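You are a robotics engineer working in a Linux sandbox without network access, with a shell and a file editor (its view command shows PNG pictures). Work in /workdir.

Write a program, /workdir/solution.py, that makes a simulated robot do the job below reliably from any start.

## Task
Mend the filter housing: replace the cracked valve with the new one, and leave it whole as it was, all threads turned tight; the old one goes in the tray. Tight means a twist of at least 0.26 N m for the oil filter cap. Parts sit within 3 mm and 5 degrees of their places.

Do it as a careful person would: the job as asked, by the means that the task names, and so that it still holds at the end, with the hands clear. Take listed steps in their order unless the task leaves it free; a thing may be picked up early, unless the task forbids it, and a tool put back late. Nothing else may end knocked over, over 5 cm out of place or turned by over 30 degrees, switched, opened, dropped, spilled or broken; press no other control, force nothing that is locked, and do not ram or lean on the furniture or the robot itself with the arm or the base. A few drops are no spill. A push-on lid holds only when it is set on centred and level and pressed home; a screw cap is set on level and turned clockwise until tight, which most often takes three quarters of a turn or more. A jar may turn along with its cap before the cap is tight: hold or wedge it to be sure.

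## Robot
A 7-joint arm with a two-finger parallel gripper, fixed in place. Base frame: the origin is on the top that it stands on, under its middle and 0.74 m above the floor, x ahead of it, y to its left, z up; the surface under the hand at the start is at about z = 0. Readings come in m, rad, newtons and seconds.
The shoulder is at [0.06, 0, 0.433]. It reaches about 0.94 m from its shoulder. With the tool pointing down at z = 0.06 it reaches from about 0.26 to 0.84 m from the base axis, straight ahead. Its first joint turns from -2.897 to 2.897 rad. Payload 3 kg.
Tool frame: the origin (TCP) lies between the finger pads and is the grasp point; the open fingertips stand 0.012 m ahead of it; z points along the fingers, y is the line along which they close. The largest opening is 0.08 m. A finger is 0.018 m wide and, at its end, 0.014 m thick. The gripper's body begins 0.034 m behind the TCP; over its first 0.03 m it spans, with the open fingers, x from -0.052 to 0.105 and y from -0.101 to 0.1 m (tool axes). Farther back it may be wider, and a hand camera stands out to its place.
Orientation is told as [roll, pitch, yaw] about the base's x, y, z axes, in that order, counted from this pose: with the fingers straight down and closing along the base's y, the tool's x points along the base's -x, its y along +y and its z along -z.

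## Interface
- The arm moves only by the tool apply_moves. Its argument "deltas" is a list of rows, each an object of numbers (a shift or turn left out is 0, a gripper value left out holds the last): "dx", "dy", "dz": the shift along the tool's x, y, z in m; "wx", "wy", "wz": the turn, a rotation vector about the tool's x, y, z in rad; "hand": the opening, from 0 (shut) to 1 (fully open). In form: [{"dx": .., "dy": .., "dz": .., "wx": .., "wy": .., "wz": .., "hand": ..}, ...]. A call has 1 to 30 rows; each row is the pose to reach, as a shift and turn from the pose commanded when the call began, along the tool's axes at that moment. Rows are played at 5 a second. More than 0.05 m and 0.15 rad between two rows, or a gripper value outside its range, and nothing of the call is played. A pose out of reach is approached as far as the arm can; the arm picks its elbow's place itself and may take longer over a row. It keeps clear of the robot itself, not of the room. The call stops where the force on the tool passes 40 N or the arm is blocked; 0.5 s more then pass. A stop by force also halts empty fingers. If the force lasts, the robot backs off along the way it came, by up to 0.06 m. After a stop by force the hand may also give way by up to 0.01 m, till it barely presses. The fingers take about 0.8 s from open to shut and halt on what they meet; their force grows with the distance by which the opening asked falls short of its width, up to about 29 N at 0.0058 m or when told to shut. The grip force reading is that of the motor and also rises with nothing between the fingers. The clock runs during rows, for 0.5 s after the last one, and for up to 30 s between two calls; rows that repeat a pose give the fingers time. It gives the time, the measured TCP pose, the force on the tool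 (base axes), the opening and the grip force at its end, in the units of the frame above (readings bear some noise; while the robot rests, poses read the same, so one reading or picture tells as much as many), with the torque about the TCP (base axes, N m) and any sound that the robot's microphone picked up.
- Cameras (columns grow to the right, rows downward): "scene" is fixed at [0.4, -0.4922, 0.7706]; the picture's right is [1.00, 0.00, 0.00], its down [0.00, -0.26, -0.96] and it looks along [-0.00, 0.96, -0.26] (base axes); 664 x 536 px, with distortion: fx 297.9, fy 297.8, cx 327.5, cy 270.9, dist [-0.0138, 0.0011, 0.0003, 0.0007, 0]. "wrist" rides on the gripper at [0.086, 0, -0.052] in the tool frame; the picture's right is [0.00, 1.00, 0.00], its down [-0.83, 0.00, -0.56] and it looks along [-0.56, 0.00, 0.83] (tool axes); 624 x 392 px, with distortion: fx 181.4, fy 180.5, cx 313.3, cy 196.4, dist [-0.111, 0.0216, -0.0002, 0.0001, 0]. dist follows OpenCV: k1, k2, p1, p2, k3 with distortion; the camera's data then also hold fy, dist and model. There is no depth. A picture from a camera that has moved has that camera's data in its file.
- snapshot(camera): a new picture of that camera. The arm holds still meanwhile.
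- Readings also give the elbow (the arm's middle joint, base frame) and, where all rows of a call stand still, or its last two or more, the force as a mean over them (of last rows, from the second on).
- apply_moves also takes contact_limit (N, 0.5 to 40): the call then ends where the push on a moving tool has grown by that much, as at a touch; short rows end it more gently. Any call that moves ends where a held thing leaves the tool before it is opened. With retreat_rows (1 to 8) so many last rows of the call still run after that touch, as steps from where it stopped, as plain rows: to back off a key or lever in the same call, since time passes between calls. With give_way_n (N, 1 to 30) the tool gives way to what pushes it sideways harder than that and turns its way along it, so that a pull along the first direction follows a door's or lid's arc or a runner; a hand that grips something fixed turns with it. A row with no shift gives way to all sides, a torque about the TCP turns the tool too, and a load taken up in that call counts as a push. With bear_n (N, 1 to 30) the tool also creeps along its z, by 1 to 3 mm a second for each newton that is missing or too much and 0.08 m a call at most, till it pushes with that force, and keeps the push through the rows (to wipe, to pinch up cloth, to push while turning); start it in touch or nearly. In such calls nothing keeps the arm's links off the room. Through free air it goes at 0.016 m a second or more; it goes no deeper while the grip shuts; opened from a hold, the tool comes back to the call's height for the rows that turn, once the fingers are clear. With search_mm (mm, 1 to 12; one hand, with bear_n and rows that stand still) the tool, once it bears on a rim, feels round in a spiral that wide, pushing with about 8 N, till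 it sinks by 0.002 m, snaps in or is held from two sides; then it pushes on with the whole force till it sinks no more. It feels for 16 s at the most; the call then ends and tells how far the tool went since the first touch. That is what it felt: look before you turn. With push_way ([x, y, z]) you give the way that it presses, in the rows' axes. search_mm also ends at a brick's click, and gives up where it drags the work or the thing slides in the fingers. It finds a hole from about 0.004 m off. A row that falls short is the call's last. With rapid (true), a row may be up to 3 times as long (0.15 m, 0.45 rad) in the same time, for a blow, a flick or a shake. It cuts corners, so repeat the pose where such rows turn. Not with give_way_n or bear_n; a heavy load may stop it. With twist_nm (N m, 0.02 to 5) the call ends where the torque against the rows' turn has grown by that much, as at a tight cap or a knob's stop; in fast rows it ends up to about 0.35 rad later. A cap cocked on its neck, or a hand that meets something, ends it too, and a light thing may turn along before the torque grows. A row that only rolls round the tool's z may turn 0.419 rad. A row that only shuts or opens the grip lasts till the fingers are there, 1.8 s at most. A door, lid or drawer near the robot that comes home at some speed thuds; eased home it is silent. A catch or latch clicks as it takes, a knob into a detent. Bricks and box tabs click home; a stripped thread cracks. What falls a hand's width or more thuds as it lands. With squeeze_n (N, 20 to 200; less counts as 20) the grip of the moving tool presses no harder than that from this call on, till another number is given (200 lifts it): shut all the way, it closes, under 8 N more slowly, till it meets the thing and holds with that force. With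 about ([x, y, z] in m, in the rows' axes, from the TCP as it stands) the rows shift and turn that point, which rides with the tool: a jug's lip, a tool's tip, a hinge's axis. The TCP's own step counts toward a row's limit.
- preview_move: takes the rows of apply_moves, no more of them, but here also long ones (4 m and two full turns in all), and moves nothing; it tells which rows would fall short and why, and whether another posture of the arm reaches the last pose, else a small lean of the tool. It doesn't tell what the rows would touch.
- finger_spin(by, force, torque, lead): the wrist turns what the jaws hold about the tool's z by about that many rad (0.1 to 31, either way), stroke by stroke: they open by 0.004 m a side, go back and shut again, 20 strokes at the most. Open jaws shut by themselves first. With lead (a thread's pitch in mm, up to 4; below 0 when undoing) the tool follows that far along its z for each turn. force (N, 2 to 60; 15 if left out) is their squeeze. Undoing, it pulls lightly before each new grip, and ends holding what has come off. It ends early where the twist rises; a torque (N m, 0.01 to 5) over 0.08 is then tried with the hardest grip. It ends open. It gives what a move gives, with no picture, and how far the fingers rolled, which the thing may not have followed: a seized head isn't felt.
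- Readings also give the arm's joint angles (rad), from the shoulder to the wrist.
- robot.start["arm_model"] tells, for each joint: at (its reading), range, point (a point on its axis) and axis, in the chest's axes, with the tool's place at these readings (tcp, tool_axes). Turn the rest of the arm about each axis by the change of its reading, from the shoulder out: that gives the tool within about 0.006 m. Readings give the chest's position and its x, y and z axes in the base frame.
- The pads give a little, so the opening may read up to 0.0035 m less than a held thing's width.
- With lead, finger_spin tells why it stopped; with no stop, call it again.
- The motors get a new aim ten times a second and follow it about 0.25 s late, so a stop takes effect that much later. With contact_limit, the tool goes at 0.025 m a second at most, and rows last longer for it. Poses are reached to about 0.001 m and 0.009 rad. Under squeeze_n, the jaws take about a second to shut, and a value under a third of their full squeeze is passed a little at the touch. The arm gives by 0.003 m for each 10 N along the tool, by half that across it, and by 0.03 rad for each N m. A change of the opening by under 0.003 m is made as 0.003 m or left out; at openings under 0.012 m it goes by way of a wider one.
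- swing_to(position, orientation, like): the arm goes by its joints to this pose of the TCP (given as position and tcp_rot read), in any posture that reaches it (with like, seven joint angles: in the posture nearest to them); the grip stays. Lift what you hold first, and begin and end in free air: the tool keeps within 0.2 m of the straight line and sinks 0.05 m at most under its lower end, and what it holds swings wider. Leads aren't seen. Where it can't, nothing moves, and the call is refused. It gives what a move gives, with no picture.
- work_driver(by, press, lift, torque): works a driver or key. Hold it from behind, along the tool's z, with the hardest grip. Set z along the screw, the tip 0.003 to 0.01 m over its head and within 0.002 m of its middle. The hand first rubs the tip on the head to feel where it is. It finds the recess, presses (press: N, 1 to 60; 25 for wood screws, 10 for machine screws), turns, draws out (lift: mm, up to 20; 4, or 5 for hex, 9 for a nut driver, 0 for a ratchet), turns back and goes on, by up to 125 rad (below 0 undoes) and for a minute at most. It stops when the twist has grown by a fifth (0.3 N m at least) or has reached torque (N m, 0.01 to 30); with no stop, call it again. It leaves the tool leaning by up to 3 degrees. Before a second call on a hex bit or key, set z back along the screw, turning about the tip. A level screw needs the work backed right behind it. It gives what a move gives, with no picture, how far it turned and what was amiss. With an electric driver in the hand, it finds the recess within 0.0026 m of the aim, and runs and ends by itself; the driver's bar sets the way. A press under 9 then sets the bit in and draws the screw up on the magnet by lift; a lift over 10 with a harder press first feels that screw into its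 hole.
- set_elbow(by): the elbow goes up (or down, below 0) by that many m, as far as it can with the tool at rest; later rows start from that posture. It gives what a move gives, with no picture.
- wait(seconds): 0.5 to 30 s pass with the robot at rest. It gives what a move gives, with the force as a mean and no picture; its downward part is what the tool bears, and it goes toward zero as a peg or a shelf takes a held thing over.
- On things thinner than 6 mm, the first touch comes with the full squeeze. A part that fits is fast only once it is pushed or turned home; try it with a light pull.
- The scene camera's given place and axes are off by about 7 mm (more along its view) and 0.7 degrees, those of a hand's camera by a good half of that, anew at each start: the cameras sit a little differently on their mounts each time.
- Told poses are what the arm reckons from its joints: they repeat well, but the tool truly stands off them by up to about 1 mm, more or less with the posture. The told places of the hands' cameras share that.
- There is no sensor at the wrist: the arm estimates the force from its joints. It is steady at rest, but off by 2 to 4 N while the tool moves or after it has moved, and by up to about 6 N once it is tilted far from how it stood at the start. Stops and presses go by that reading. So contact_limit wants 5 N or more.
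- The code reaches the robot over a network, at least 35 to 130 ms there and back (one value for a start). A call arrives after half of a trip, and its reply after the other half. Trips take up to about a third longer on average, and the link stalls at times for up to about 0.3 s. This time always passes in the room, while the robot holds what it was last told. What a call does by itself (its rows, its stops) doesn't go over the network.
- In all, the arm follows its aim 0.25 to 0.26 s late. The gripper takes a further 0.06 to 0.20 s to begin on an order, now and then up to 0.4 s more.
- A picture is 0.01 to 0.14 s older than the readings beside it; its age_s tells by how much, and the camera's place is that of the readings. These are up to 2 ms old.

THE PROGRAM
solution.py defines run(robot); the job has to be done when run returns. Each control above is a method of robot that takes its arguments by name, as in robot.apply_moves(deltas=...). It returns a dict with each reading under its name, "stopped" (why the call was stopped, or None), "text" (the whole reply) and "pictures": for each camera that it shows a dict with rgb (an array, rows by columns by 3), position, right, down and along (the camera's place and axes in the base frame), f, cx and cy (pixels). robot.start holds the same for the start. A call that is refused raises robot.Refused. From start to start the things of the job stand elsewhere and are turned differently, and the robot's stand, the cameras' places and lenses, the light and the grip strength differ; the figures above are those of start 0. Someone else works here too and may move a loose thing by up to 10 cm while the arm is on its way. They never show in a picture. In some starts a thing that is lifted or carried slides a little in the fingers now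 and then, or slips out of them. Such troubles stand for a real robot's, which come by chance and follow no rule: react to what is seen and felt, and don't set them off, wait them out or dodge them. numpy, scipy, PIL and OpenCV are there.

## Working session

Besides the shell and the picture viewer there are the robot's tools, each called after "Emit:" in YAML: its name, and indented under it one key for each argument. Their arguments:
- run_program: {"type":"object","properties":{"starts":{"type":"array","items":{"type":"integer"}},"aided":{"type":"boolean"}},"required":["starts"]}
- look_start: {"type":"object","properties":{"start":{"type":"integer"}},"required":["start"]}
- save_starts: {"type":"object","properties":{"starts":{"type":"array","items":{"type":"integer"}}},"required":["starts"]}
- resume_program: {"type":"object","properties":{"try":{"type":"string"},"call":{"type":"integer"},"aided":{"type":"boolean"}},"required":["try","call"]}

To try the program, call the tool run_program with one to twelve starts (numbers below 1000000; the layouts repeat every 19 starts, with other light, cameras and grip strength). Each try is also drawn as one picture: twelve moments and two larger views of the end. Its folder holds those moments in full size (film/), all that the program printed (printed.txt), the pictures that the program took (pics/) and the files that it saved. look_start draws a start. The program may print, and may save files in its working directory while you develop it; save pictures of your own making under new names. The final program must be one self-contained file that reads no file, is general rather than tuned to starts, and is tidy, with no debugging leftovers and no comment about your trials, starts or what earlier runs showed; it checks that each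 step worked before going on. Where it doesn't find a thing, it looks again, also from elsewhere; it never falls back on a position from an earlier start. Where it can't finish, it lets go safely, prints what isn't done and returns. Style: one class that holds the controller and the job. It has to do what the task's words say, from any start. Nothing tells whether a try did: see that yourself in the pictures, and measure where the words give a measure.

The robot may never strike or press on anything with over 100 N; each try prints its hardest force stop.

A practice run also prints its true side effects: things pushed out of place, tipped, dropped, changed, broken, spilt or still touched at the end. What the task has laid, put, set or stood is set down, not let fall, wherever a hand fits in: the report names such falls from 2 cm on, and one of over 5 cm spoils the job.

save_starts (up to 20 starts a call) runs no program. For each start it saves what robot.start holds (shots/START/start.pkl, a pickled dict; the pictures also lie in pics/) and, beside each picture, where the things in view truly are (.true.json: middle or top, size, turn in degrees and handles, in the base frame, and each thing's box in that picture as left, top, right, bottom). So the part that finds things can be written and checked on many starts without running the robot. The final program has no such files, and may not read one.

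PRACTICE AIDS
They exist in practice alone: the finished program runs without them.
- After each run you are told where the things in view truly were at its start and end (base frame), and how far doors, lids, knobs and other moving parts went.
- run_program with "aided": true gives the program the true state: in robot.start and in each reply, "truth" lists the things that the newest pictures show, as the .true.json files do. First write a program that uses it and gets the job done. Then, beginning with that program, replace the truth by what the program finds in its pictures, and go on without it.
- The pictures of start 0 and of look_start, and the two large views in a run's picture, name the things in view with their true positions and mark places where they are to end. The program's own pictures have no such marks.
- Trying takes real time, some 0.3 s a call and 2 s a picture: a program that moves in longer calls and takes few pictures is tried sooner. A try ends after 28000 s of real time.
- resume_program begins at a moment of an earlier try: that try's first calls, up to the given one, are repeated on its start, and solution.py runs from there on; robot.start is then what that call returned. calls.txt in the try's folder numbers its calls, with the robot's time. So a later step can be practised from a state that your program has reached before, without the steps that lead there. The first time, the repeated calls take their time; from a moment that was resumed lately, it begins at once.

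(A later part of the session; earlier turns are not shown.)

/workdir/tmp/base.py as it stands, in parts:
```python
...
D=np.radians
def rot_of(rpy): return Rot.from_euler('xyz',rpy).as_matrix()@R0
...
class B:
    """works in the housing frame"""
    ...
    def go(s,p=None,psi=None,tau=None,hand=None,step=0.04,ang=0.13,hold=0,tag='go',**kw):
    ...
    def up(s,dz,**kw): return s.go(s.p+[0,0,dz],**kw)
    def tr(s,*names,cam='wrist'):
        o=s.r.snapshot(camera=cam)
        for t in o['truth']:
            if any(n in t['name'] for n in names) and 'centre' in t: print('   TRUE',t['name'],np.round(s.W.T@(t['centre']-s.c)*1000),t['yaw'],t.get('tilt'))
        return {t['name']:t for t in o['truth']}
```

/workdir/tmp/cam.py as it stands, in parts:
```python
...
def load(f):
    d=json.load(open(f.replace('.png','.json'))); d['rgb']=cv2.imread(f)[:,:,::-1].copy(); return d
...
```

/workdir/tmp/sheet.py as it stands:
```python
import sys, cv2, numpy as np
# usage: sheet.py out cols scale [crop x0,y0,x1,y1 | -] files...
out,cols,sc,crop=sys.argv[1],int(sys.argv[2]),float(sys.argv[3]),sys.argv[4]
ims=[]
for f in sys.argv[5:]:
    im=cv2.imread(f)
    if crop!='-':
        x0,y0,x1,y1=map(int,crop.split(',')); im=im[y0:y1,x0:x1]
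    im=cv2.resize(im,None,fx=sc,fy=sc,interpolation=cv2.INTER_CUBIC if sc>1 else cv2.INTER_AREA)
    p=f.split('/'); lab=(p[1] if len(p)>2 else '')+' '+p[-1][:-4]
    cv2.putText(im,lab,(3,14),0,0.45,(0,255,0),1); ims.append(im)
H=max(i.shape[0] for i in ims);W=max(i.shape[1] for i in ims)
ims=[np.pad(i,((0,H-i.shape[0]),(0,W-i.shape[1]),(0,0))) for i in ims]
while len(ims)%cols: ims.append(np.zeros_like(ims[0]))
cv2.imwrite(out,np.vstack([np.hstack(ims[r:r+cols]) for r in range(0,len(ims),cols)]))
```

Emit:
run_program:
  starts: [2]
  aided: true

```text
start 2: the program ran to its end; ended at 156 s after 91 calls; force stops 0; side effects: none; picture: runs/009_start2/film.png
truly, at the start (base frame, m): new valve middle [0.303, 0.553, 0.013], turned 11.0 degrees; oil filter cap middle [0.3, 0.364, 0.106], turned 45.0 degrees; scrap tray top [0.576, 0.485, 0.004], turned 45.0 degrees; leaflet middle [0.131, 0.602, 0.133], turned 44.0 degrees; valve holder middle [0.463, 0.569, 0.01], turned 45.0 degrees
truly, at the end (base frame, m): oil filter element middle [0.336, 0.159, 0.046], turned 45.0 degrees; new valve middle [0.303, 0.553, 0.013], turned 11.0 degrees; oil filter cap middle [0.512, 0.323, 0.058], turned -74.0 degrees; cracked valve middle [0.301, 0.364, 0.078], turned 45.0 degrees; scrap tray top [0.576, 0.485, 0.004], turned 45.0 degrees; valve holder middle [0.463, 0.569, 0.01], turned 45.0 degrees; leaflet middle [0.131, 0.602, 0.133], turned 44.0 degrees; tray middle [0.576, 0.485, 0.014], turned 45.0 degrees
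 -0.00 -0.11 -0.05 gap 0.0235 42.1 q 0.1 0.7 0.4 2.1 -0.6 0.5 0.3 stopped in row 11: the force on the tool changed by as much as was ask
go t 123.7 p 119.9 -179.5 113.1 F -1.7 -1.0 -1.7 T 0.05 -0.06 -0.04 gap 0.0477 0.1 q 0.1 0.7 0.4 2.1 -0.6 0.5 0.3 
go t 124.9 p 119.2 -179.7 199.9 F -0.1 -3.0 -0.6 T 0.30 0.26 -0.02 gap 0.0477 0.0 q 0.0 0.5 0.6 2.2 -0.4 0.6 0.1 
   TRUE oil filter cap [ 121. -179.   58.] -74.0 0
go t 126.8 p -1.8 -0.1 200.5 F 0.5 -0.5 0.8 T 0.10 0.21 0.03 gap 0.0796 0.0 q 0.2 0.2 0.7 2.6 -0.4 0.4 0.5 
go t 127.7 p -1.3 0.1 123.9 F -0.8 -2.4 0.7 T 0.23 0.01 0.13 gap 0.0796 0.1 q 0.4 0.5 0.4 2.5 -0.7 0.3 0.7 
go t 129.7 p -1.3 -0.1 123.9 F -0.5 -2.4 0.8 T 0.26 0.09 0.13 gap 0.0538 25.2 q 0.4 0.5 0.4 2.5 -0.7 0.3 0.7 
elem t 131.1 p -0.9 -0.1 142.4 F -0.6 -1.3 -11.5 T 0.13 0.06 -0.13 gap 0.0538 25.7 q 0.4 0.4 0.5 2.5 -0.7 0.3 0.7 
elem t 132.4 p -1.6 -0.1 160.4 F -1.1 -1.5 -12.6 T 0.30 -0.02 -0.11 gap 0.054 26.1 q 0.3 0.3 0.6 2.6 -0.6 0.3 0.6 
elem t 133.8 p -1.6 -0.4 178.1 F -2.3 -1.6 -12.6 T 0.28 -0.12 -0.10 gap 0.054 26.1 q 0.2 0.3 0.7 2.6 -0.5 0.4 0.6 
elem t 135.2 p -1.6 -0.5 196.9 F -1.1 -0.8 -10.3 T 0.11 -0.18 -0.21 gap 0.054 26.2 q 0.2 0.2 0.7 2.6 -0.4 0.4 0.5 
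elem t 136.6 p -1.6 -0.0 214.0 F -1.5 -0.6 -2.4 T 0.16 0.04 -0.09 gap 0.054 26.6 q 0.1 0.2 0.8 2.6 -0.3 0.4 0.4 
go t 138.3 p -121.6 -170.7 214.4 F 0.6 -0.6 -1.3 T 0.10 0.07 -0.04 gap 0.054 25.7 q 0.0 -0.2 0.6 3.0 0.3 0.3 -0.5 
go t 140.3 p -120.8 -171.0 84.8 F -0.8 -2.6 -1.1 T 0.39 -0.01 -0.15 gap 0.054 25.8 q 0.6 0.5 -0.3 2.8 -1.0 -0.1 0.6 
set t 142.7 p -121.1 -170.7 77.7 F -1.8 -1.4 -0.8 T 0.26 0.08 0.06 gap 0.054 25.6 q 0.6 0.5 -0.3 2.8 -1.0 -0.2 0.6 stopped in row 9: the force on the tool changed by as much as was aske
go t 143.7 p -121.1 -170.6 77.6 F -1.8 -1.3 -0.4 T 0.25 0.08 0.05 gap 0.08 0.1 q 0.6 0.5 -0.3 2.8 -1.0 -0.2 0.6 
go t 145.3 p -121.8 -170.9 217.7 F 0.6 -2.0 -2.0 T 0.14 0.24 -0.08 gap 0.08 0.0 q -0.1 -0.2 0.7 3.0 0.4 0.4 -0.6 
   TRUE oil filter element [-120. -170.   46.] 45.0 0
   TRUE cracked valve [ 0. -1. 78.] 45.0 1
go t 148.5 p -0.6 1.0 249.9 F -0.6 -2.1 -0.2 T 0.29 0.06 -0.05 gap 0.08 0.0 q -0.6 -0.2 1.7 2.6 0.3 0.6 1.6 
go t 151.8 p 0.1 -50.1 250.0 F -0.5 -2.2 -0.7 T -0.21 0.01 0.11 gap 0.08 0.0 q -2.0 -0.7 2.4 2.3 1.4 2.1 0.2 
go t 153.1 p -0.2 1.5 159.3 F -1.6 -4.1 1.0 T -0.40 -0.11 -0.12 gap 0.0521 0.1 q -2.0 -0.9 2.5 2.2 1.6 2.0 0.1 
go t 155.8 p -0.7 -0.3 109.9 F 0.9 -2.1 2.1 T -0.59 -0.05 0.09 gap 0.0481 0.1 q -2.0 -1.1 2.6 2.1 1.6 2.1 0.1
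```

```bash
cd /workdir; grep -E "^(first|turn|pull|set|   TRUE oil filter cap)" runs/009_start2/printed.txt | cut -c1-130 | head -32; tail -3 runs/009_start2/calls.txt; python3 tmp/sheet.py tmp/a.png 3 0.95 - $(ls runs/009_start2/pics/*wrist.png | tail -3)  $(ls runs/009_start2/pics/*scene.png | tail -3)
```

```text
first t 5.9 p 0.6 -0.0 161.9 F -1.1 -0.8 -0.6 T 0.11 -0.22 -0.39 gap 0.0235 41.6 q 0.9 0.3 0.0 2.6 -0.0 0.3 1.1 
turn t 10.1 p 0.4 -0.4 163.1 F 2.0 -0.3 -1.1 T -0.11 0.19 -0.03 gap 0.0235 41.5 q 0.5 0.3 0.4 2.6 -0.4 0.3 -0.9 
turn t 11.8 p 0.5 -0.4 163.4 F 3.0 -3.1 -1.2 T 0.08 0.04 -0.03 gap 0.0235 42.3 q 0.3 0.3 0.6 2.6 -0.5 0.3 -1.5 
pull t 13.0 p 0.5 -0.4 163.4 F 6.3 -2.6 -10.6 T 0.05 -0.06 0.01 gap 0.0235 42.3 q 0.3 0.3 0.6 2.6 -0.5 0.3 -1.5 
   TRUE oil filter cap [ -0.  -0. 108.] -135.0 0
first t 24.9 p 0.5 -0.1 163.0 F -0.6 -1.3 0.6 T 0.09 0.01 -0.04 gap 0.0235 41.8 q 0.9 0.3 0.0 2.6 -0.0 0.3 1.1 
turn t 29.1 p 0.5 -0.2 164.0 F 1.6 -4.0 -1.3 T 0.35 0.11 -0.17 gap 0.0235 41.7 q 0.4 0.3 0.5 2.6 -0.5 0.3 -0.9 
turn t 30.9 p 0.6 -0.3 164.3 F 3.0 -4.9 -1.4 T 0.47 0.28 -0.18 gap 0.0235 41.7 q 0.3 0.3 0.6 2.6 -0.5 0.3 -1.5 
pull t 32.0 p 0.5 -0.2 164.3 F 6.3 -4.3 -10.6 T 0.49 0.24 -0.17 gap 0.0235 42.0 q 0.3 0.3 0.6 2.6 -0.5 0.3 -1.5 
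   TRUE oil filter cap [ -0.  -0. 109.] 45.0 0
first t 43.5 p 0.4 -0.1 164.4 F -1.8 -2.3 -0.4 T 0.37 -0.08 -0.01 gap 0.0235 42.1 q 0.9 0.3 0.0 2.6 -0.0 0.3 1.1 
turn t 47.7 p 0.3 -0.7 165.3 F 0.4 -0.9 0.2 T 0.16 0.21 0.01 gap 0.0235 42.3 q 0.4 0.3 0.5 2.6 -0.4 0.3 -0.9 
turn t 49.5 p 0.3 -0.7 165.6 F 2.8 -3.2 -1.1 T 0.16 -0.08 0.00 gap 0.0235 42.0 q 0.3 0.3 0.6 2.6 -0.5 0.3 -1.5 
pull t 50.6 p 0.3 -0.7 165.6 F 6.1 -2.5 -10.7 T 0.17 -0.11 -0.05 gap 0.0235 41.4 q 0.3 0.3 0.6 2.6 -0.5 0.3 -1.5 
   TRUE oil filter cap [ -0.  -0. 111.] -135.0 0
first t 62.1 p 0.1 -0.3 165.7 F 0.3 -1.3 -0.6 T 0.11 0.06 0.08 gap 0.0235 42.2 q 0.9 0.3 0.1 2.6 -0.0 0.3 1.1 
turn t 66.3 p 0.1 -0.4 167.0 F 1.6 -1.1 -0.8 T 0.21 -0.02 -0.07 gap 0.0235 41.8 q 0.4 0.3 0.5 2.6 -0.4 0.3 -0.9 
turn t 68.0 p 0.3 -0.4 167.3 F 2.9 -3.7 -0.5 T 0.33 0.12 -0.08 gap 0.0235 42.2 q 0.3 0.3 0.6 2.6 -0.5 0.3 -1.5 
pull t 69.2 p 0.3 -0.4 167.3 F 6.0 -2.8 -10.1 T 0.28 0.02 -0.08 gap 0.0235 42.3 q 0.3 0.3 0.6 2.6 -0.5 0.3 -1.5 
   TRUE oil filter cap [ -0.  -0. 112.] 46.0 0
first t 81.4 p 0.1 -0.0 167.3 F 0.1 -1.3 -0.1 T 0.24 0.06 -0.21 gap 0.0237 42.2 q 0.9 0.3 0.1 2.6 -0.0 0.3 1.1 
turn t 85.6 p 0.3 -0.7 168.3 F 1.3 -1.0 -2.8 T -0.13 0.06 -0.18 gap 0.0237 41.8 q 0.4 0.3 0.5 2.6 -0.4 0.3 -0.9 
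turn t 87.3 p 0.6 -0.7 168.6 F 2.4 -3.7 -1.7 T 0.33 0.01 -0.19 gap 0.0235 41.6 q 0.3 0.3 0.6 2.6 -0.5 0.4 -1.5 
pull t 88.5 p 0.4 -0.7 168.6 F 5.6 -2.9 -11.1 T 0.35 -0.04 -0.20 gap 0.0235 42.6 q 0.3 0.3 0.6 2.6 -0.5 0.4 -1.5 
   TRUE oil filter cap [ -0.  -0. 114.] -134.0 0
first t 100.6 p 0.1 0.5 168.8 F -0.4 -0.8 1.4 T 0.14 0.13 -0.17 gap 0.0235 41.9 q 0.9 0.2 0.1 2.6 -0.1 0.3 1.1 
turn t 104.7 p 0.5 -0.9 169.9 F 0.5 -4.7 -2.1 T 0.16 0.05 -0.25 gap 0.0235 41.8 q 0.5 0.3 0.5 2.6 -0.4 0.3 -1.0 
turn t 107.3 p -0.1 -0.4 170.2 F -0.4 -2.3 -2.1 T 0.12 -0.22 -0.02 gap 0.0235 41.5 q 0.3 0.3 0.6 2.6 -0.5 0.3 -1.5 
pull t 108.4 p -0.0 -0.4 173.3 F -1.0 -1.7 -2.2 T 0.21 0.16 0.02 gap 0.0235 41.9 q 0.3 0.3 0.6 2.6 -0.5 0.4 -1.5 
   TRUE oil filter cap [ -0.  -0. 118.] 46.0 0
set t 122.5 p 121.1 -179.9 113.1 F -2.0 -1.0 -1.7 T -0.00 -0.11 -0.05 gap 0.0235 42.1 q 0.1 0.7 0.4 2.1 -0.6 0.5 0.3 stopped in ro
   TRUE oil filter cap [ 121. -179.   58.] -74.0 0
89 155.8 s apply_moves
90 155.9 s snapshot
91 155.9 s snapshot
```

View /workdir/tmp/a.png

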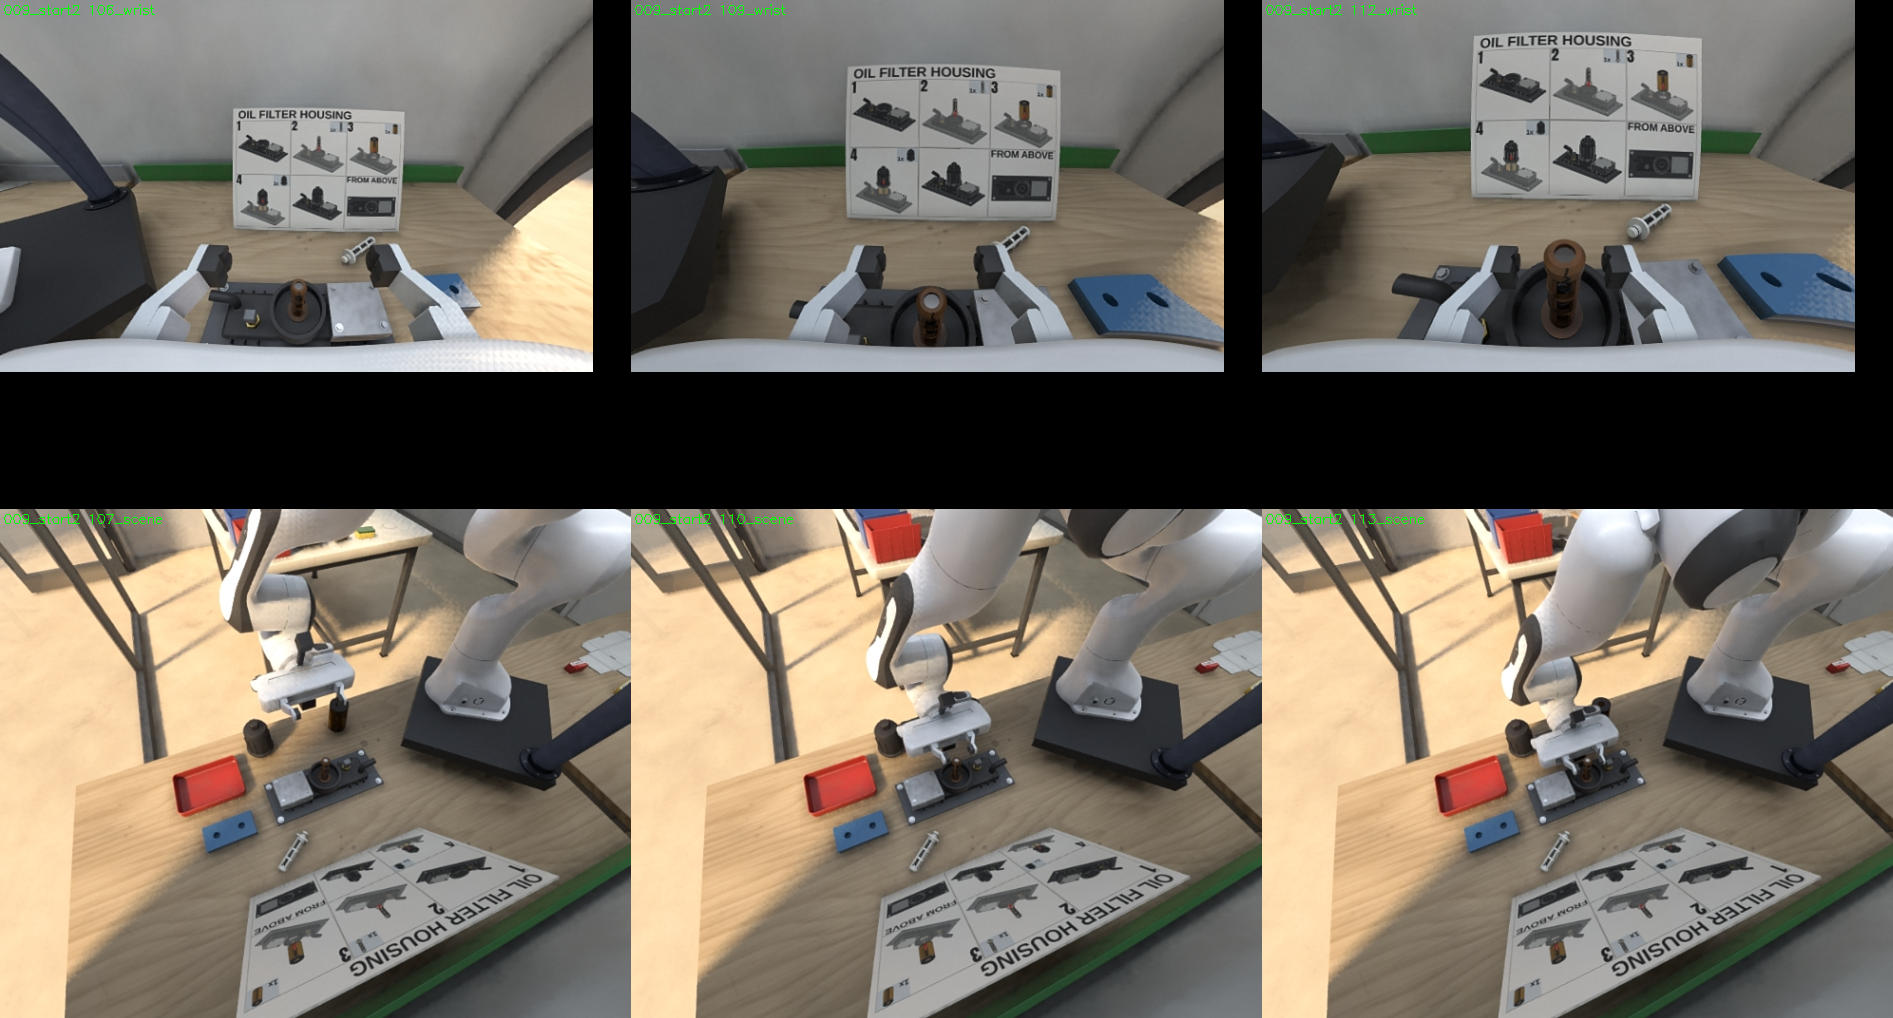

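```bash
cd /workdir; cat > tmp/e3.py <<'E'
def run(robot):
    b=B(robot,[0.3001,0.3642],D(45),psi=D(-90),tau=D(90))
    b.go([0,0,0.11]); b.go(hand=0,hold=2,squeeze_n=200,tag='shut'); b.tr('crack')
    for k in range(6): b.up(0.003,step=0.001,hold=2,tag='pull')
    b.tr('crack')
    b.go([0,0,0.16],step=0.02); b.tr('crack')
    b.go([0,0,0.2]); b.go([0.1,-0.03,0.2],tau=0); b.tr('crack')
    b.go([0.31,-0.11,0.2],psi=0);b.go([0.25,-0.11,0.04]); b.tr('crack')
    b.go([0.25,-0.11,0.012],step=0.001,contact_limit=5,tag='lay'); b.tr('crack')
    b.go(hand=0.5); b.up(0.1); b.tr('crack')
    # new valve
    c=np.array([0.136,0.132]); a=np.array([np.cos(D(34.5)),np.sin(D(34.5))]); g=c+0.032*a
    b.go([0.25,-0.11,0.15]); b.go([*g,0.15],psi=D(34.5-180+360)); b.tr('new')
E
cat tmp/base.py tmp/e3.py > solution.py
```

```text
(no output)
```

Emit:
resume_program:
  try: "009_start2"
  call: 89
  aided: true

```text
start 2: the program ran to its end; ended at 194 s after 27 calls; force stops 0; side effects: none; picture: runs/010_start2/film.png
truly, at the start (base frame, m): new valve middle [0.303, 0.553, 0.013], turned 11.0 degrees; oil filter cap middle [0.3, 0.364, 0.106], turned 45.0 degrees; scrap tray top [0.576, 0.485, 0.004], turned 45.0 degrees; leaflet middle [0.131, 0.602, 0.133], turned 44.0 degrees; valve holder middle [0.463, 0.569, 0.01], turned 45.0 degrees
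truly, at the end (base frame, m): oil filter element middle [0.336, 0.159, 0.046], turned 45.0 degrees; new valve middle [0.303, 0.553, 0.013], turned 11.0 degrees; oil filter cap middle [0.512, 0.323, 0.058], turned -74.0 degrees; cracked valve middle [0.575, 0.488, 0.018], turned 135.0 degrees; scrap tray top [0.576, 0.485, 0.004], turned 45.0 degrees; leaflet middle [0.131, 0.602, 0.133], turned 44.0 degrees; valve holder middle [0.463, 0.569, 0.01], turned 45.0 degrees; tray middle [0.576, 0.485, 0.014], turned 45.0 degrees
 0.4 109.6 F -0.0 -2.2 1.6 T -0.49 -0.01 0.23 gap 0.0178 42.6 q -2.0 -1.1 2.6 2.1 1.6 2.1 0.1 
   TRUE cracked valve [ 0. -1. 78.] 45.0 0
pull t 159.8 p 0.1 0.4 109.7 F 1.9 -1.8 -13.4 T -0.45 -0.13 0.24 gap 0.0178 42.4 q -2.0 -1.1 2.6 2.1 1.6 2.1 0.1 
pull t 161.4 p 0.3 0.4 115.9 F -0.7 -3.6 -9.7 T -0.40 -0.01 0.05 gap 0.0178 41.8 q -2.0 -1.0 2.6 2.1 1.6 2.1 0.1 
pull t 162.9 p 0.1 0.4 117.9 F 0.2 -2.6 -5.5 T -0.28 -0.04 0.18 gap 0.0178 41.7 q -2.0 -1.0 2.5 2.1 1.6 2.1 0.1 
pull t 164.5 p 0.3 0.6 122.0 F 0.1 -2.3 0.2 T -0.28 -0.13 0.26 gap 0.0178 41.8 q -2.0 -1.0 2.5 2.1 1.6 2.1 0.1 
    >> ['heard: pop']
pull t 166.1 p 0.4 0.7 125.1 F 0.4 -2.2 -0.1 T -0.28 -0.03 0.16 gap 0.0178 41.7 q -2.0 -1.0 2.5 2.1 1.6 2.1 0.1 
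pull t 167.6 p 0.4 0.8 127.7 F 0.2 -2.3 0.1 T -0.33 -0.05 0.22 gap 0.0178 41.8 q -2.0 -1.0 2.5 2.1 1.6 2.1 0.1 
   TRUE cracked valve [-0. -0. 96.] 45.0 0
go t 168.7 p 0.2 1.2 160.2 F -0.6 -2.8 0.3 T -0.29 -0.05 -0.01 gap 0.0178 42.0 q -2.0 -0.9 2.5 2.2 1.6 2.1 0.1 
   TRUE cracked valve [  0.   1. 128.] 45.0 0
go t 169.5 p 0.1 1.0 199.8 F -0.1 -1.6 1.5 T -0.40 -0.13 -0.05 gap 0.0178 42.4 q -1.9 -0.8 2.4 2.3 1.6 2.1 0.2 
go t 172.8 p 100.8 -29.1 200.1 F -0.6 -0.6 -0.5 T 0.04 0.02 0.03 gap 0.0178 42.1 q -1.0 -0.9 1.9 2.2 1.1 0.9 1.0 
   TRUE cracked valve [101. -60. 201.] 45.0 90
go t 176.3 p 310.6 -109.3 199.9 F -0.8 -2.0 -1.1 T 0.43 -0.04 0.04 gap 0.0178 41.8 q -1.8 -1.1 2.3 1.3 0.9 1.1 -0.4 
go t 177.8 p 250.2 -108.5 39.3 F 0.2 -1.2 0.8 T 0.11 0.17 -0.01 gap 0.0178 42.4 q -1.8 -1.2 2.4 1.5 1.0 0.8 -0.6 
   TRUE cracked valve [ 282. -108.   40.] 135.0 90
lay t 183.6 p 251.4 -108.8 18.3 F 0.4 -1.0 0.8 T 0.18 0.01 -0.06 gap 0.0178 41.8 q -1.8 -1.3 2.4 1.4 1.0 0.8 -0.5 stopped in row 26: the force on the tool changed by as much as was ask
   TRUE cracked valve [ 283. -108.   20.] 135.0 90
go t 184.9 p 250.8 -109.0 17.9 F 0.4 -0.4 -0.4 T 0.05 0.21 -0.04 gap 0.0399 0.1 q -1.8 -1.3 2.4 1.4 1.0 0.8 -0.5 
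go t 186.1 p 250.7 -108.9 118.4 F -0.9 -1.6 -2.1 T 0.19 -0.01 -0.20 gap 0.0399 0.0 q -1.7 -1.1 2.3 1.6 1.0 0.9 -0.5 
   TRUE cracked valve [ 282. -107.   18.] 135.0 95
go t 186.9 p 249.5 -110.5 149.8 F -0.8 -0.7 -1.1 T 0.20 -0.00 0.17 gap 0.0399 0.2 q -1.7 -1.1 2.3 1.6 1.0 1.0 -0.5 
go t 191.1 p 196.2 51.4 151.3 F -0.7 -1.3 -0.9 T 0.31 0.01 -0.04 gap 0.0399 0.2 q -1.6 -0.8 2.5 1.8 0.7 0.7 -2.5 
go t 193.9 p 162.4 149.8 151.0 F -0.0 -2.0 -2.2 T 0.15 0.05 -0.15 gap 0.0399 0.0 q -1.6 -0.7 2.7 1.8 0.4 0.7 -3.6 
   TRUE new valve [136. 131.  13.] 11.0 94
```

```bash
cd /workdir; tail -5 runs/010_start2/calls.txt; python3 tmp/sheet.py tmp/a.png 4 1.3 150,60,480,392 $(ls runs/010_start2/pics/*wrist.png | tail -8); cat > tmp/e3.py <<'E'
def run(robot):
    b=B(robot,[0.3001,0.3642],D(45),psi=0,tau=0)
    c=np.array([0.136,0.1315]); a=np.array([np.cos(D(34.5)),np.sin(D(34.5))]); g=c+0.0*a
    b.go([*g,0.15],psi=D(34.5)); b.tr('new')
    b.go([*g,0.05],hand=0.5); b.tr('new')
    b.go([*g,0.014],step=0.003,contact_limit=6); b.go(hand=0,hold=1); b.tr('new')
    b.up(0.14); b.tr('new')
    b.go([0.13,-0.05,0.155],psi=D(-10)); b.go([0.0,-0.13,0.155],psi=D(-30)); b.go([0,-0.13,0.025]); b.up(-0.012,step=0.001,contact_limit=5,tag='lay')
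    b.go(hand=0.5); b.up(0.14); t=b.tr('new')['new valve']
    c=(b.W.T@(t['centre']-b.c))[:2]; g=c+0.032*np.array([np.cos(D(-30)),np.sin(D(-30))])
    b.go([*g,0.155],psi=D(150)); b.tr('new')
    b.go([*g,0.03]); b.go([*g,0.0135],step=0.003,contact_limit=6); b.go(hand=0,hold=1); b.tr('new')
    b.up(0.16); b.tr('new'); b.go([0,-0.05,0.2],psi=D(-90)); b.go([0,0,0.2],tau=D(90)); b.tr('new')
    b.go([0,0,0.135]); b.tr('new')
E
cat tmp/base.py tmp/e3.py > solution.py
```

```text
112 186.1 s snapshot
113 186.9 s apply_moves
114 191.1 s apply_moves
115 193.9 s apply_moves
116 193.9 s snapshot
```

View /workdir/tmp/a.png

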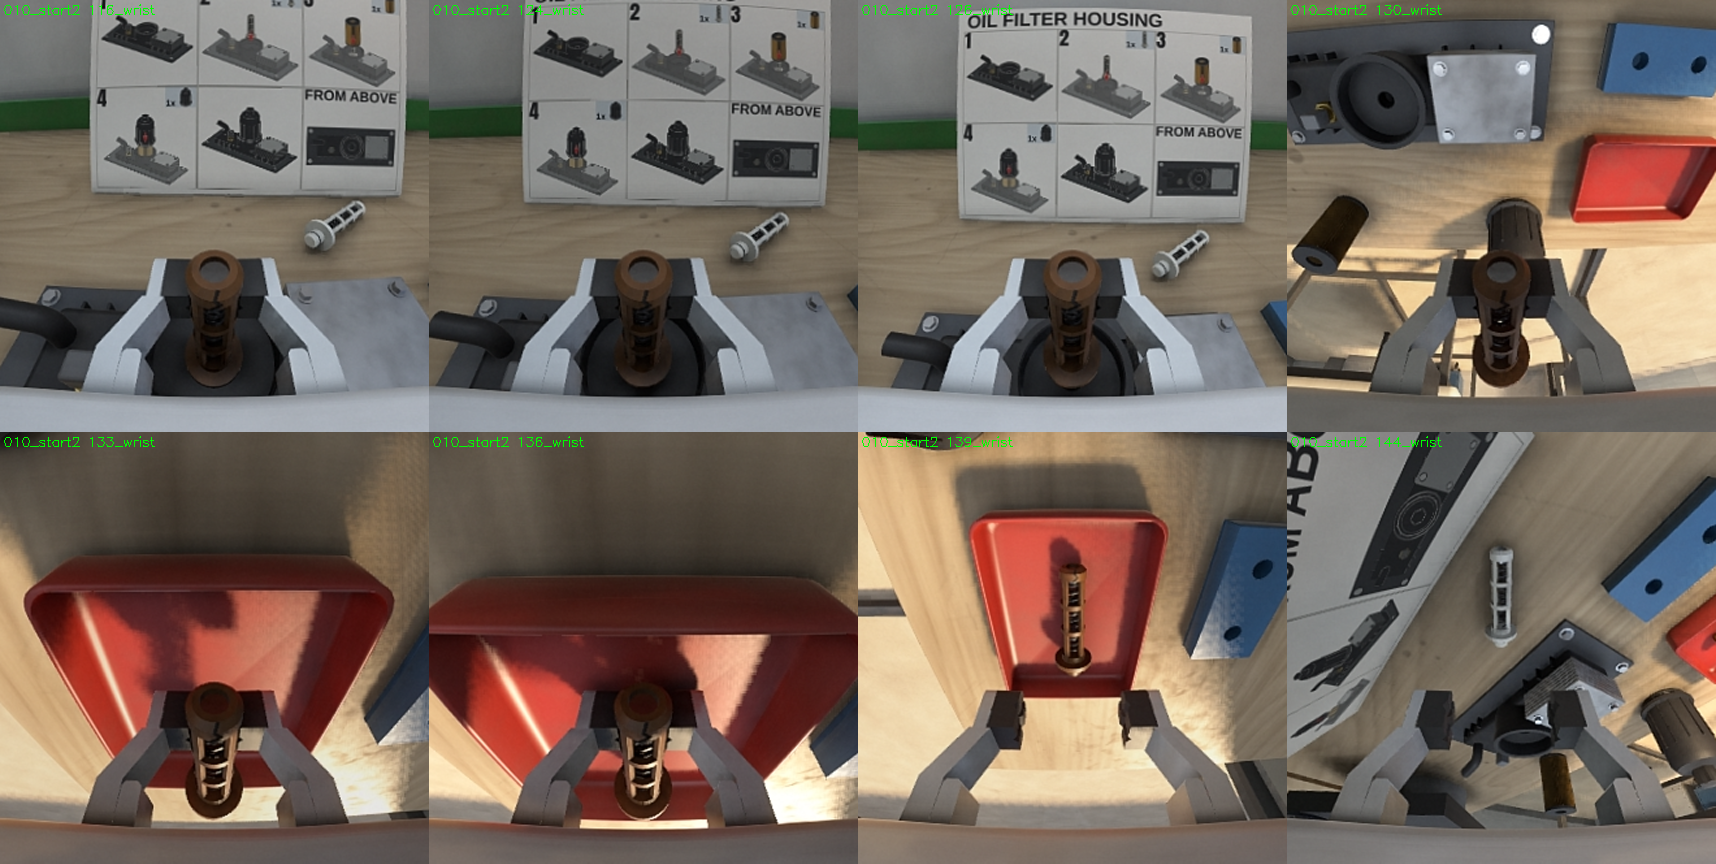

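Emit:
resume_program:
  try: "010_start2"
  call: 113
  aided: true

```text
start 2: the program ran to its end; ended at 232 s after 31 calls; force stops 1, the hardest at 40 N; side effects: none; picture: runs/011_start2/film.png
truly, at the start (base frame, m): new valve middle [0.303, 0.553, 0.013], turned 11.0 degrees; oil filter cap middle [0.3, 0.364, 0.106], turned 45.0 degrees; scrap tray top [0.576, 0.485, 0.004], turned 45.0 degrees; leaflet middle [0.131, 0.602, 0.133], turned 44.0 degrees; valve holder middle [0.463, 0.569, 0.01], turned 45.0 degrees
truly, at the end (base frame, m): oil filter element middle [0.336, 0.159, 0.046], turned 45.0 degrees; oil filter cap middle [0.512, 0.323, 0.058], turned -74.0 degrees; cracked valve middle [0.575, 0.488, 0.018], turned 135.0 degrees; scrap tray top [0.576, 0.485, 0.004], turned 45.0 degrees; leaflet middle [0.131, 0.602, 0.133], turned 44.0 degrees; valve holder middle [0.463, 0.569, 0.01], turned 45.0 degrees; tray middle [0.576, 0.485, 0.014], turned 45.0 degrees
6 -0.9 
   TRUE new valve [136. 131.  13.] 10.0 94
go t 197.5 p 135.7 131.0 154.6 F 0.2 -0.1 -1.5 T -0.04 0.23 0.14 gap 0.0181 42.3 q -1.2 -0.8 2.3 1.9 0.9 0.8 -0.8 
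   TRUE new valve [135. 131. 153.] 11.0 95
go t 199.3 p 130.5 -49.9 155.9 F 1.5 -0.1 -2.2 T 0.11 0.28 -0.07 gap 0.0181 41.9 q -1.3 -0.8 2.2 2.1 1.0 0.8 -0.4 
go t 200.8 p -0.1 -130.4 156.2 F 0.6 -0.9 -0.6 T 0.21 0.42 -0.05 gap 0.0181 42.0 q -1.2 -0.7 2.1 2.5 1.2 0.6 -0.4 
go t 202.2 p 0.1 -130.5 26.3 F -0.7 -0.6 0.7 T 0.15 0.15 -0.27 gap 0.0181 42.4 q -1.5 -1.0 2.5 2.3 1.6 0.6 -0.6 
lay t 205.4 p -0.2 -130.3 14.8 F 0.4 -0.0 1.5 T 0.08 0.13 0.03 gap 0.0181 41.4 q -1.5 -1.0 2.5 2.3 1.6 0.6 -0.6 stopped in row 12: the force on the tool changed by as much as was ask
go t 206.7 p -0.4 -130.3 14.8 F 0.5 -0.2 1.2 T 0.08 0.22 0.08 gap 0.0399 0.0 q -1.5 -1.0 2.5 2.3 1.6 0.5 -0.6 
go t 208.1 p -0.3 -130.0 154.6 F -1.7 -2.3 -1.3 T 0.21 0.08 -0.08 gap 0.0399 0.1 q -1.2 -0.7 2.1 2.5 1.2 0.6 -0.4 
   TRUE new valve [  -1. -129.   13.] -54.0 94
go t 212.4 p 19.2 -141.4 155.0 F -2.3 -0.2 -1.2 T 0.17 -0.03 -0.11 gap 0.0399 0.0 q -1.6 -0.5 2.4 2.5 0.8 0.4 -2.4 
go t 214.5 p 27.2 -145.1 154.7 F -0.1 -1.9 -0.1 T 0.18 0.15 0.00 gap 0.0399 0.0 q -1.8 -0.4 2.5 2.5 0.7 0.4 -3.2 
   TRUE new valve [  -1. -129.   13.] -54.0 94
go t 216.0 p 27.9 -146.1 65.5 F -0.8 0.5 0.5 T -0.02 -0.04 0.01 gap 0.0399 0.0 q -2.0 -0.7 2.8 2.4 0.9 0.2 -3.4 stopped in row 4: the force on the tool passed its limit at 40 N (the 
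go t 217.0 p 28.1 -145.7 65.8 F 0.8 -0.0 -1.4 T -0.02 0.30 0.07 gap 0.0399 0.1 q -2.0 -0.7 2.8 2.4 0.9 0.2 -3.4 stopped in row 2: the force on the tool changed by as much as was aske
go t 218.0 p 28.0 -146.1 67.0 F -0.3 0.6 1.3 T -0.14 -0.13 -0.05 gap 0.0 32.0 q -2.0 -0.7 2.8 2.4 0.9 0.2 -3.4 
   TRUE new valve [  -1. -129.   13.] -54.0 94
go t 219.4 p 29.8 -147.3 225.9 F -0.8 -1.1 -1.1 T 0.03 0.13 0.00 gap 0.0 32.6 q -1.6 -0.2 2.3 2.5 0.3 0.5 -3.0 
   TRUE new valve [  -1. -129.   13.] -54.0 94
go t 223.7 p 13.9 -94.9 211.9 F -0.1 0.3 0.7 T 0.17 0.17 -0.11 gap 0.0 32.2 q -1.1 -0.4 1.9 2.5 0.8 0.6 -0.9 
go t 227.2 p 1.9 -51.3 200.8 F -0.2 -2.1 -0.6 T 0.25 0.01 -0.07 gap 0.0 32.4 q -0.8 -0.7 1.8 2.5 1.1 0.8 0.9 
go t 230.6 p 1.0 -1.7 201.8 F -0.4 -1.4 0.7 T -0.29 -0.11 0.08 gap 0.0 32.5 q -1.9 -0.8 2.4 2.3 1.6 2.1 0.2 
   TRUE new valve [  -1. -129.   13.] -54.0 94
go t 231.6 p 0.4 -1.1 136.2 F 0.2 -2.2 2.2 T -0.59 -0.18 0.14 gap 0.0 32.9 q -2.0 -1.0 2.5 2.1 1.6 2.1 0.1 
   TRUE new valve [  -1. -129.   13.] -54.0 94
```

```bash
cd /workdir; cat > tmp/t.py <<'E'
import sys; sys.path.insert(0,'tmp')
from base import *
for i in range(19):
    d=pickle.load(open(f'shots/{i}/start.pkl','rb')); w=d['pictures']['wrist']; R=rot_of(d['tcp_rot'])
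    print(i,R.T@(w['position']-d['position']),R.T@w['along'],R.T@w['right'],w['cx'],w['cy'],w['dist'][:2])
E
python3 tmp/t.py; cat > tmp/e3.py <<'E'
def run(robot):
    b=B(robot,[0.3001,0.3642],D(45),psi=D(214.5),tau=0)
    c=np.array([0.136,0.1315]); a=np.array([np.cos(D(34.5)),np.sin(D(34.5))]); g=c+0.03*a
    b.go([*g,0.03],tau=D(-4.5)); b.go([*g,0.011],step=0.002,contact_limit=6); b.go(hand=0,hold=1); b.tr('new')
    b.up(0.16); b.tr('new'); b.go([0.05,0.0,0.2],psi=D(-90)); b.go([0,0,0.2],tau=D(90)); b.tr('new')
    b.go([0,0,0.135]); b.tr('new')
    for dx,dy in((0,0),(0.001,0),(0.002,0),(0.003,0),(0,0.002),(0,-0.002)):
        b.go([dx,dy,0.128],hold=1,tag='over'); b.tr('new')
        for z in (0.122,0.119,0.116): 
            o=b.go([dx,dy,z],step=0.001,hold=2,tag='  down')
            if o['contact_force'][2]>14: break
        b.tr('new')
        b.go([dx,dy,0.128],step=0.003)
E
cat tmp/base.py tmp/e3.py > solution.py
```

```text
0 [ 0.0863  0.     -0.0517] [-0.5629 -0.0005  0.8265] [0.0008 1.     0.001 ] 313.3 196.4 [-0.111   0.0216]
1 [ 0.0867  0.0002 -0.0512] [-0.5639 -0.0003  0.8259] [-0.0015  1.     -0.0007] 313.3 196.4 [-0.111   0.0216]
2 [ 0.0864 -0.0002 -0.0516] [-0.5622  0.0007  0.827 ] [ 0.0003  1.     -0.0006] 313.3 196.4 [-0.111   0.0216]
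3 [ 0.0865 -0.0001 -0.052 ] [-0.5624 -0.0004  0.8269] [-0.0004  1.      0.0002] 313.3 196.4 [-0.111   0.0216]
4 [ 0.0867 -0.     -0.0517] [-0.5622  0.0008  0.827 ] [-0.     1.    -0.001] 313.3 196.4 [-0.111   0.0216]
5 [ 0.0866  0.0001 -0.0517] [-0.5634  0.0001  0.8261] [0.0004 1.     0.0002] 313.3 196.4 [-0.111   0.0216]
6 [ 0.0863 -0.0002 -0.0519] [-0.5635  0.0006  0.8261] [ 0.0002  1.     -0.0005] 313.3 196.4 [-0.111   0.0216]
7 [ 0.0866  0.0001 -0.0514] [-0.5626 -0.      0.8268] [-0.0008  1.     -0.0007] 313.3 196.4 [-0.111   0.0216]
8 [ 0.0867  0.     -0.0519] [-0.5621 -0.0011  0.827 ] [0.0008 1.     0.0018] 313.3 196.4 [-0.111   0.0216]
9 [ 0.0864  0.0001 -0.0517] [-0.5614 -0.0021  0.8274] [-0.002   1.      0.0011] 313.3 196.4 [-0.111   0.0216]
10 [ 0.0864  0.0002 -0.0518] [-0.5625 -0.0009  0.8268] [-0.0007  1.      0.0007] 313.3 196.4 [-0.111   0.0216]
11 [ 0.0863  0.0001 -0.0516] [-0.5632 -0.002   0.8264] [-0.0016  1.      0.0014] 313.3 196.4 [-0.111   0.0216]
12 [ 0.0868  0.     -0.0502] [-0.5629  0.0001  0.8265] [0.0013 1.     0.0008] 313.3 196.4 [-0.111   0.0216]
13 [ 0.0864 -0.0001 -0.0512] [-0.5634  0.0001  0.8261] [-0.0013  1.     -0.001 ] 313.3 196.4 [-0.111   0.0216]
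14 [ 0.0865 -0.     -0.0516] [-0.5617 -0.0008  0.8273] [-0.0006  1.      0.0006] 313.3 196.4 [-0.111   0.0216]
15 [ 0.0863  0.0002 -0.0517] [-0.5627 -0.0011  0.8267] [-0.0015  1.      0.0003] 313.3 196.4 [-0.111   0.0216]
16 [ 0.0866  0.     -0.052 ] [-0.5606  0.001   0.8281] [ 0.0005  1.     -0.0009] 313.3 196.4 [-0.111   0.0216]
17 [ 0.0864  0.0001 -0.0515] [-0.5614 -0.0009  0.8276] [-0.0002  1.      0.001 ] 313.3 196.4 [-0.111   0.0216]
18 [ 0.0866  0.     -0.0518] [-0.5625 -0.0013  0.8268] [-0.0001  1.      0.0013] 313.3 196.4 [-0.111   0.0216]
```

Emit:
resume_program:
  try: "010_start2"
  call: 115
  aided: true

```text
start 2: the program ran to its end; ended at 260 s after 55 calls; force stops 1, the hardest at 64 N; side effects: none; picture: runs/012_start2/film.png
truly, at the start (base frame, m): new valve middle [0.303, 0.553, 0.013], turned 11.0 degrees; oil filter cap middle [0.3, 0.364, 0.106], turned 45.0 degrees; scrap tray top [0.576, 0.485, 0.004], turned 45.0 degrees; leaflet middle [0.131, 0.602, 0.133], turned 44.0 degrees; valve holder middle [0.463, 0.569, 0.01], turned 45.0 degrees
truly, at the end (base frame, m): oil filter element middle [0.336, 0.159, 0.046], turned 45.0 degrees; new valve middle [0.303, 0.553, 0.013], turned 11.0 degrees; oil filter cap middle [0.512, 0.323, 0.058], turned -74.0 degrees; cracked valve middle [0.575, 0.488, 0.018], turned 135.0 degrees; scrap tray top [0.576, 0.485, 0.004], turned 45.0 degrees; valve holder middle [0.463, 0.569, 0.01], turned 45.0 degrees; leaflet middle [0.126, 0.607, 0.133], turned 44.0 degrees; tray middle [0.576, 0.485, 0.014], turned 45.0 degrees
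 2.5 2.1 1.7 2.1 0.1 
   TRUE new valve [136. 131.  13.] 11.0 94
  down t 232.5 p 0.4 1.1 122.4 F 0.3 -1.6 0.9 T -0.45 -0.25 0.23 gap 0.0 32.2 q -1.9 -1.1 2.5 2.1 1.7 2.1 0.1 
  down t 234.1 p 0.1 1.3 119.6 F 0.1 -2.3 1.0 T -0.46 -0.15 0.14 gap 0.0 32.7 q -2.0 -1.1 2.5 2.1 1.7 2.1 0.1 
  down t 235.7 p 0.5 1.3 116.4 F -0.6 -2.1 1.6 T -0.42 -0.06 0.08 gap 0.0 32.6 q -2.0 -1.1 2.5 2.1 1.7 2.1 0.1 
   TRUE new valve [136. 131.  13.] 11.0 94
go t 237.1 p 0.5 1.9 127.8 F -0.8 -1.6 -0.3 T -0.23 -0.10 -0.04 gap 0.0 32.9 q -1.9 -1.0 2.5 2.1 1.7 2.1 0.1 
over t 238.1 p 1.5 1.5 127.8 F -0.6 -1.6 -0.2 T -0.18 -0.14 0.08 gap 0.0 32.6 q -1.9 -1.0 2.5 2.1 1.7 2.1 0.1 
   TRUE new valve [136. 131.  13.] 11.0 94
  down t 240.3 p 1.2 1.3 122.5 F -0.9 -1.1 0.1 T -0.28 -0.13 -0.03 gap 0.0 32.5 q -1.9 -1.1 2.5 2.1 1.7 2.1 0.1 
  down t 241.9 p 1.4 1.3 119.7 F -1.2 -0.6 0.1 T -0.23 -0.19 0.01 gap 0.0 32.6 q -2.0 -1.1 2.5 2.1 1.7 2.1 0.1 
  down t 243.5 p 1.4 1.6 116.4 F -1.5 -0.2 0.2 T -0.25 -0.21 -0.03 gap 0.0 32.8 q -2.0 -1.1 2.5 2.1 1.7 2.1 0.1 
   TRUE new valve [136. 131.  13.] 11.0 94
go t 244.9 p 1.4 1.6 128.3 F -0.8 -1.0 -0.6 T -0.22 0.01 -0.18 gap 0.0 32.8 q -1.9 -1.0 2.5 2.1 1.7 2.1 0.1 
over t 245.9 p -1.3 3.5 128.0 F -0.2 -1.5 -0.6 T 0.09 -0.01 -0.02 gap 0.0 32.0 q -1.9 -1.0 2.5 2.1 1.7 2.1 0.1 
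   TRUE new valve [136. 131.  13.] 11.0 94
  down t 248.1 p -1.1 3.7 121.9 F 0.4 -1.3 -0.4 T -0.21 -0.04 0.08 gap 0.0 32.5 q -1.9 -1.1 2.5 2.1 1.7 2.1 0.1 
  down t 249.7 p -1.2 3.6 119.2 F -0.0 -1.1 -0.7 T -0.16 -0.08 0.15 gap 0.0 32.6 q -1.9 -1.1 2.5 2.1 1.7 2.1 0.1 
  down t 251.2 p -1.2 3.6 116.6 F -0.5 -1.5 -0.6 T -0.10 -0.13 0.00 gap 0.0 32.7 q -1.9 -1.1 2.5 2.1 1.7 2.1 0.1 
   TRUE new valve [136. 131.  13.] 11.0 94
go t 252.7 p -0.9 3.9 128.1 F -0.6 -2.1 -1.1 T -0.16 -0.06 0.07 gap 0.0 31.8 q -1.9 -1.0 2.5 2.1 1.7 2.1 0.1 
over t 253.7 p -1.4 -0.3 127.9 F -1.1 -1.8 -1.1 T -0.13 0.02 0.06 gap 0.0 32.5 q -1.9 -1.0 2.5 2.1 1.7 2.1 0.1 
   TRUE new valve [136. 131.  13.] 11.0 94
  down t 255.9 p -1.5 -0.5 122.3 F -0.8 -1.5 -0.1 T -0.29 -0.16 -0.05 gap 0.0 32.2 q -1.9 -1.1 2.5 2.1 1.7 2.1 0.1 
  down t 257.5 p -1.1 -0.5 119.3 F -0.7 -1.3 0.1 T -0.25 -0.09 -0.02 gap 0.0 32.5 q -1.9 -1.1 2.5 2.1 1.7 2.1 0.1 
  down t 259.0 p -1.0 -0.4 116.0 F -0.5 -1.9 -0.3 T -0.25 -0.07 0.04 gap 0.0 32.1 q -2.0 -1.1 2.5 2.1 1.7 2.1 0.1 
   TRUE new valve [136. 131.  13.] 11.0 94
go t 260.5 p -1.5 -0.2 127.9 F -0.6 -1.3 -0.8 T -0.17 -0.01 0.14 gap 0.0 31.7 q -1.9 -1.0 2.5 2.1 1.7 2.1 0.1
```

```bash
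cd /workdir; head -5 runs/012_start2/printed.txt | cut -c1-170;  python3 tmp/sheet.py tmp/a.png 3 0.7 - $(ls runs/012_start2/pics/*wrist.png | head -2) runs/012_start2/film/0[89]*.png; python3 tmp/sheet.py tmp/b.png 5 0.8 130,210,500,392 shots/{0,2,5,8,10,12,13,14,15,18}/pics/000_wrist.png; python3 -c "
import cv2,numpy as np
a=cv2.imread('/workdir/tmp/a.png');b=cv2.imread('/workdir/tmp/b.png');a=a[:a.shape[0]//2]
W=max(a.shape[1],b.shape[1]);cv2.imwrite('/workdir/tmp/a.png',np.vstack([np.pad(x,((0,0),(0,W-x.shape[1]),(0,0))) for x in (a,b)]))"
```

```text
go t 195.5 p 162.8 148.4 39.7 F -1.3 -0.1 -2.0 T 0.14 -0.08 0.06 gap 0.0399 0.0 q -1.7 -1.0 2.8 1.7 0.5 0.6 -3.7 stopped in row 4: the force on the tool passed its limit 
go t 197.1 p 162.8 146.9 35.3 F -0.7 -1.6 -0.8 T 0.10 0.27 0.14 gap 0.0399 0.2 q -1.6 -1.0 2.8 1.7 0.5 0.6 -3.6 stopped in row 5: the force on the tool changed by as much
go t 198.0 p 162.7 147.1 36.1 F -0.6 -1.0 -1.4 T 0.08 0.18 -0.12 gap 0.0 33.1 q -1.6 -1.0 2.8 1.7 0.5 0.6 -3.6 
   TRUE new valve [136. 131.  13.] 11.0 94
go t 199.5 p 160.9 147.6 194.6 F 0.3 0.6 -2.3 T 0.01 0.40 -0.04 gap 0.0 32.6 q -1.5 -0.7 2.7 1.8 0.4 0.8 -3.6 
```

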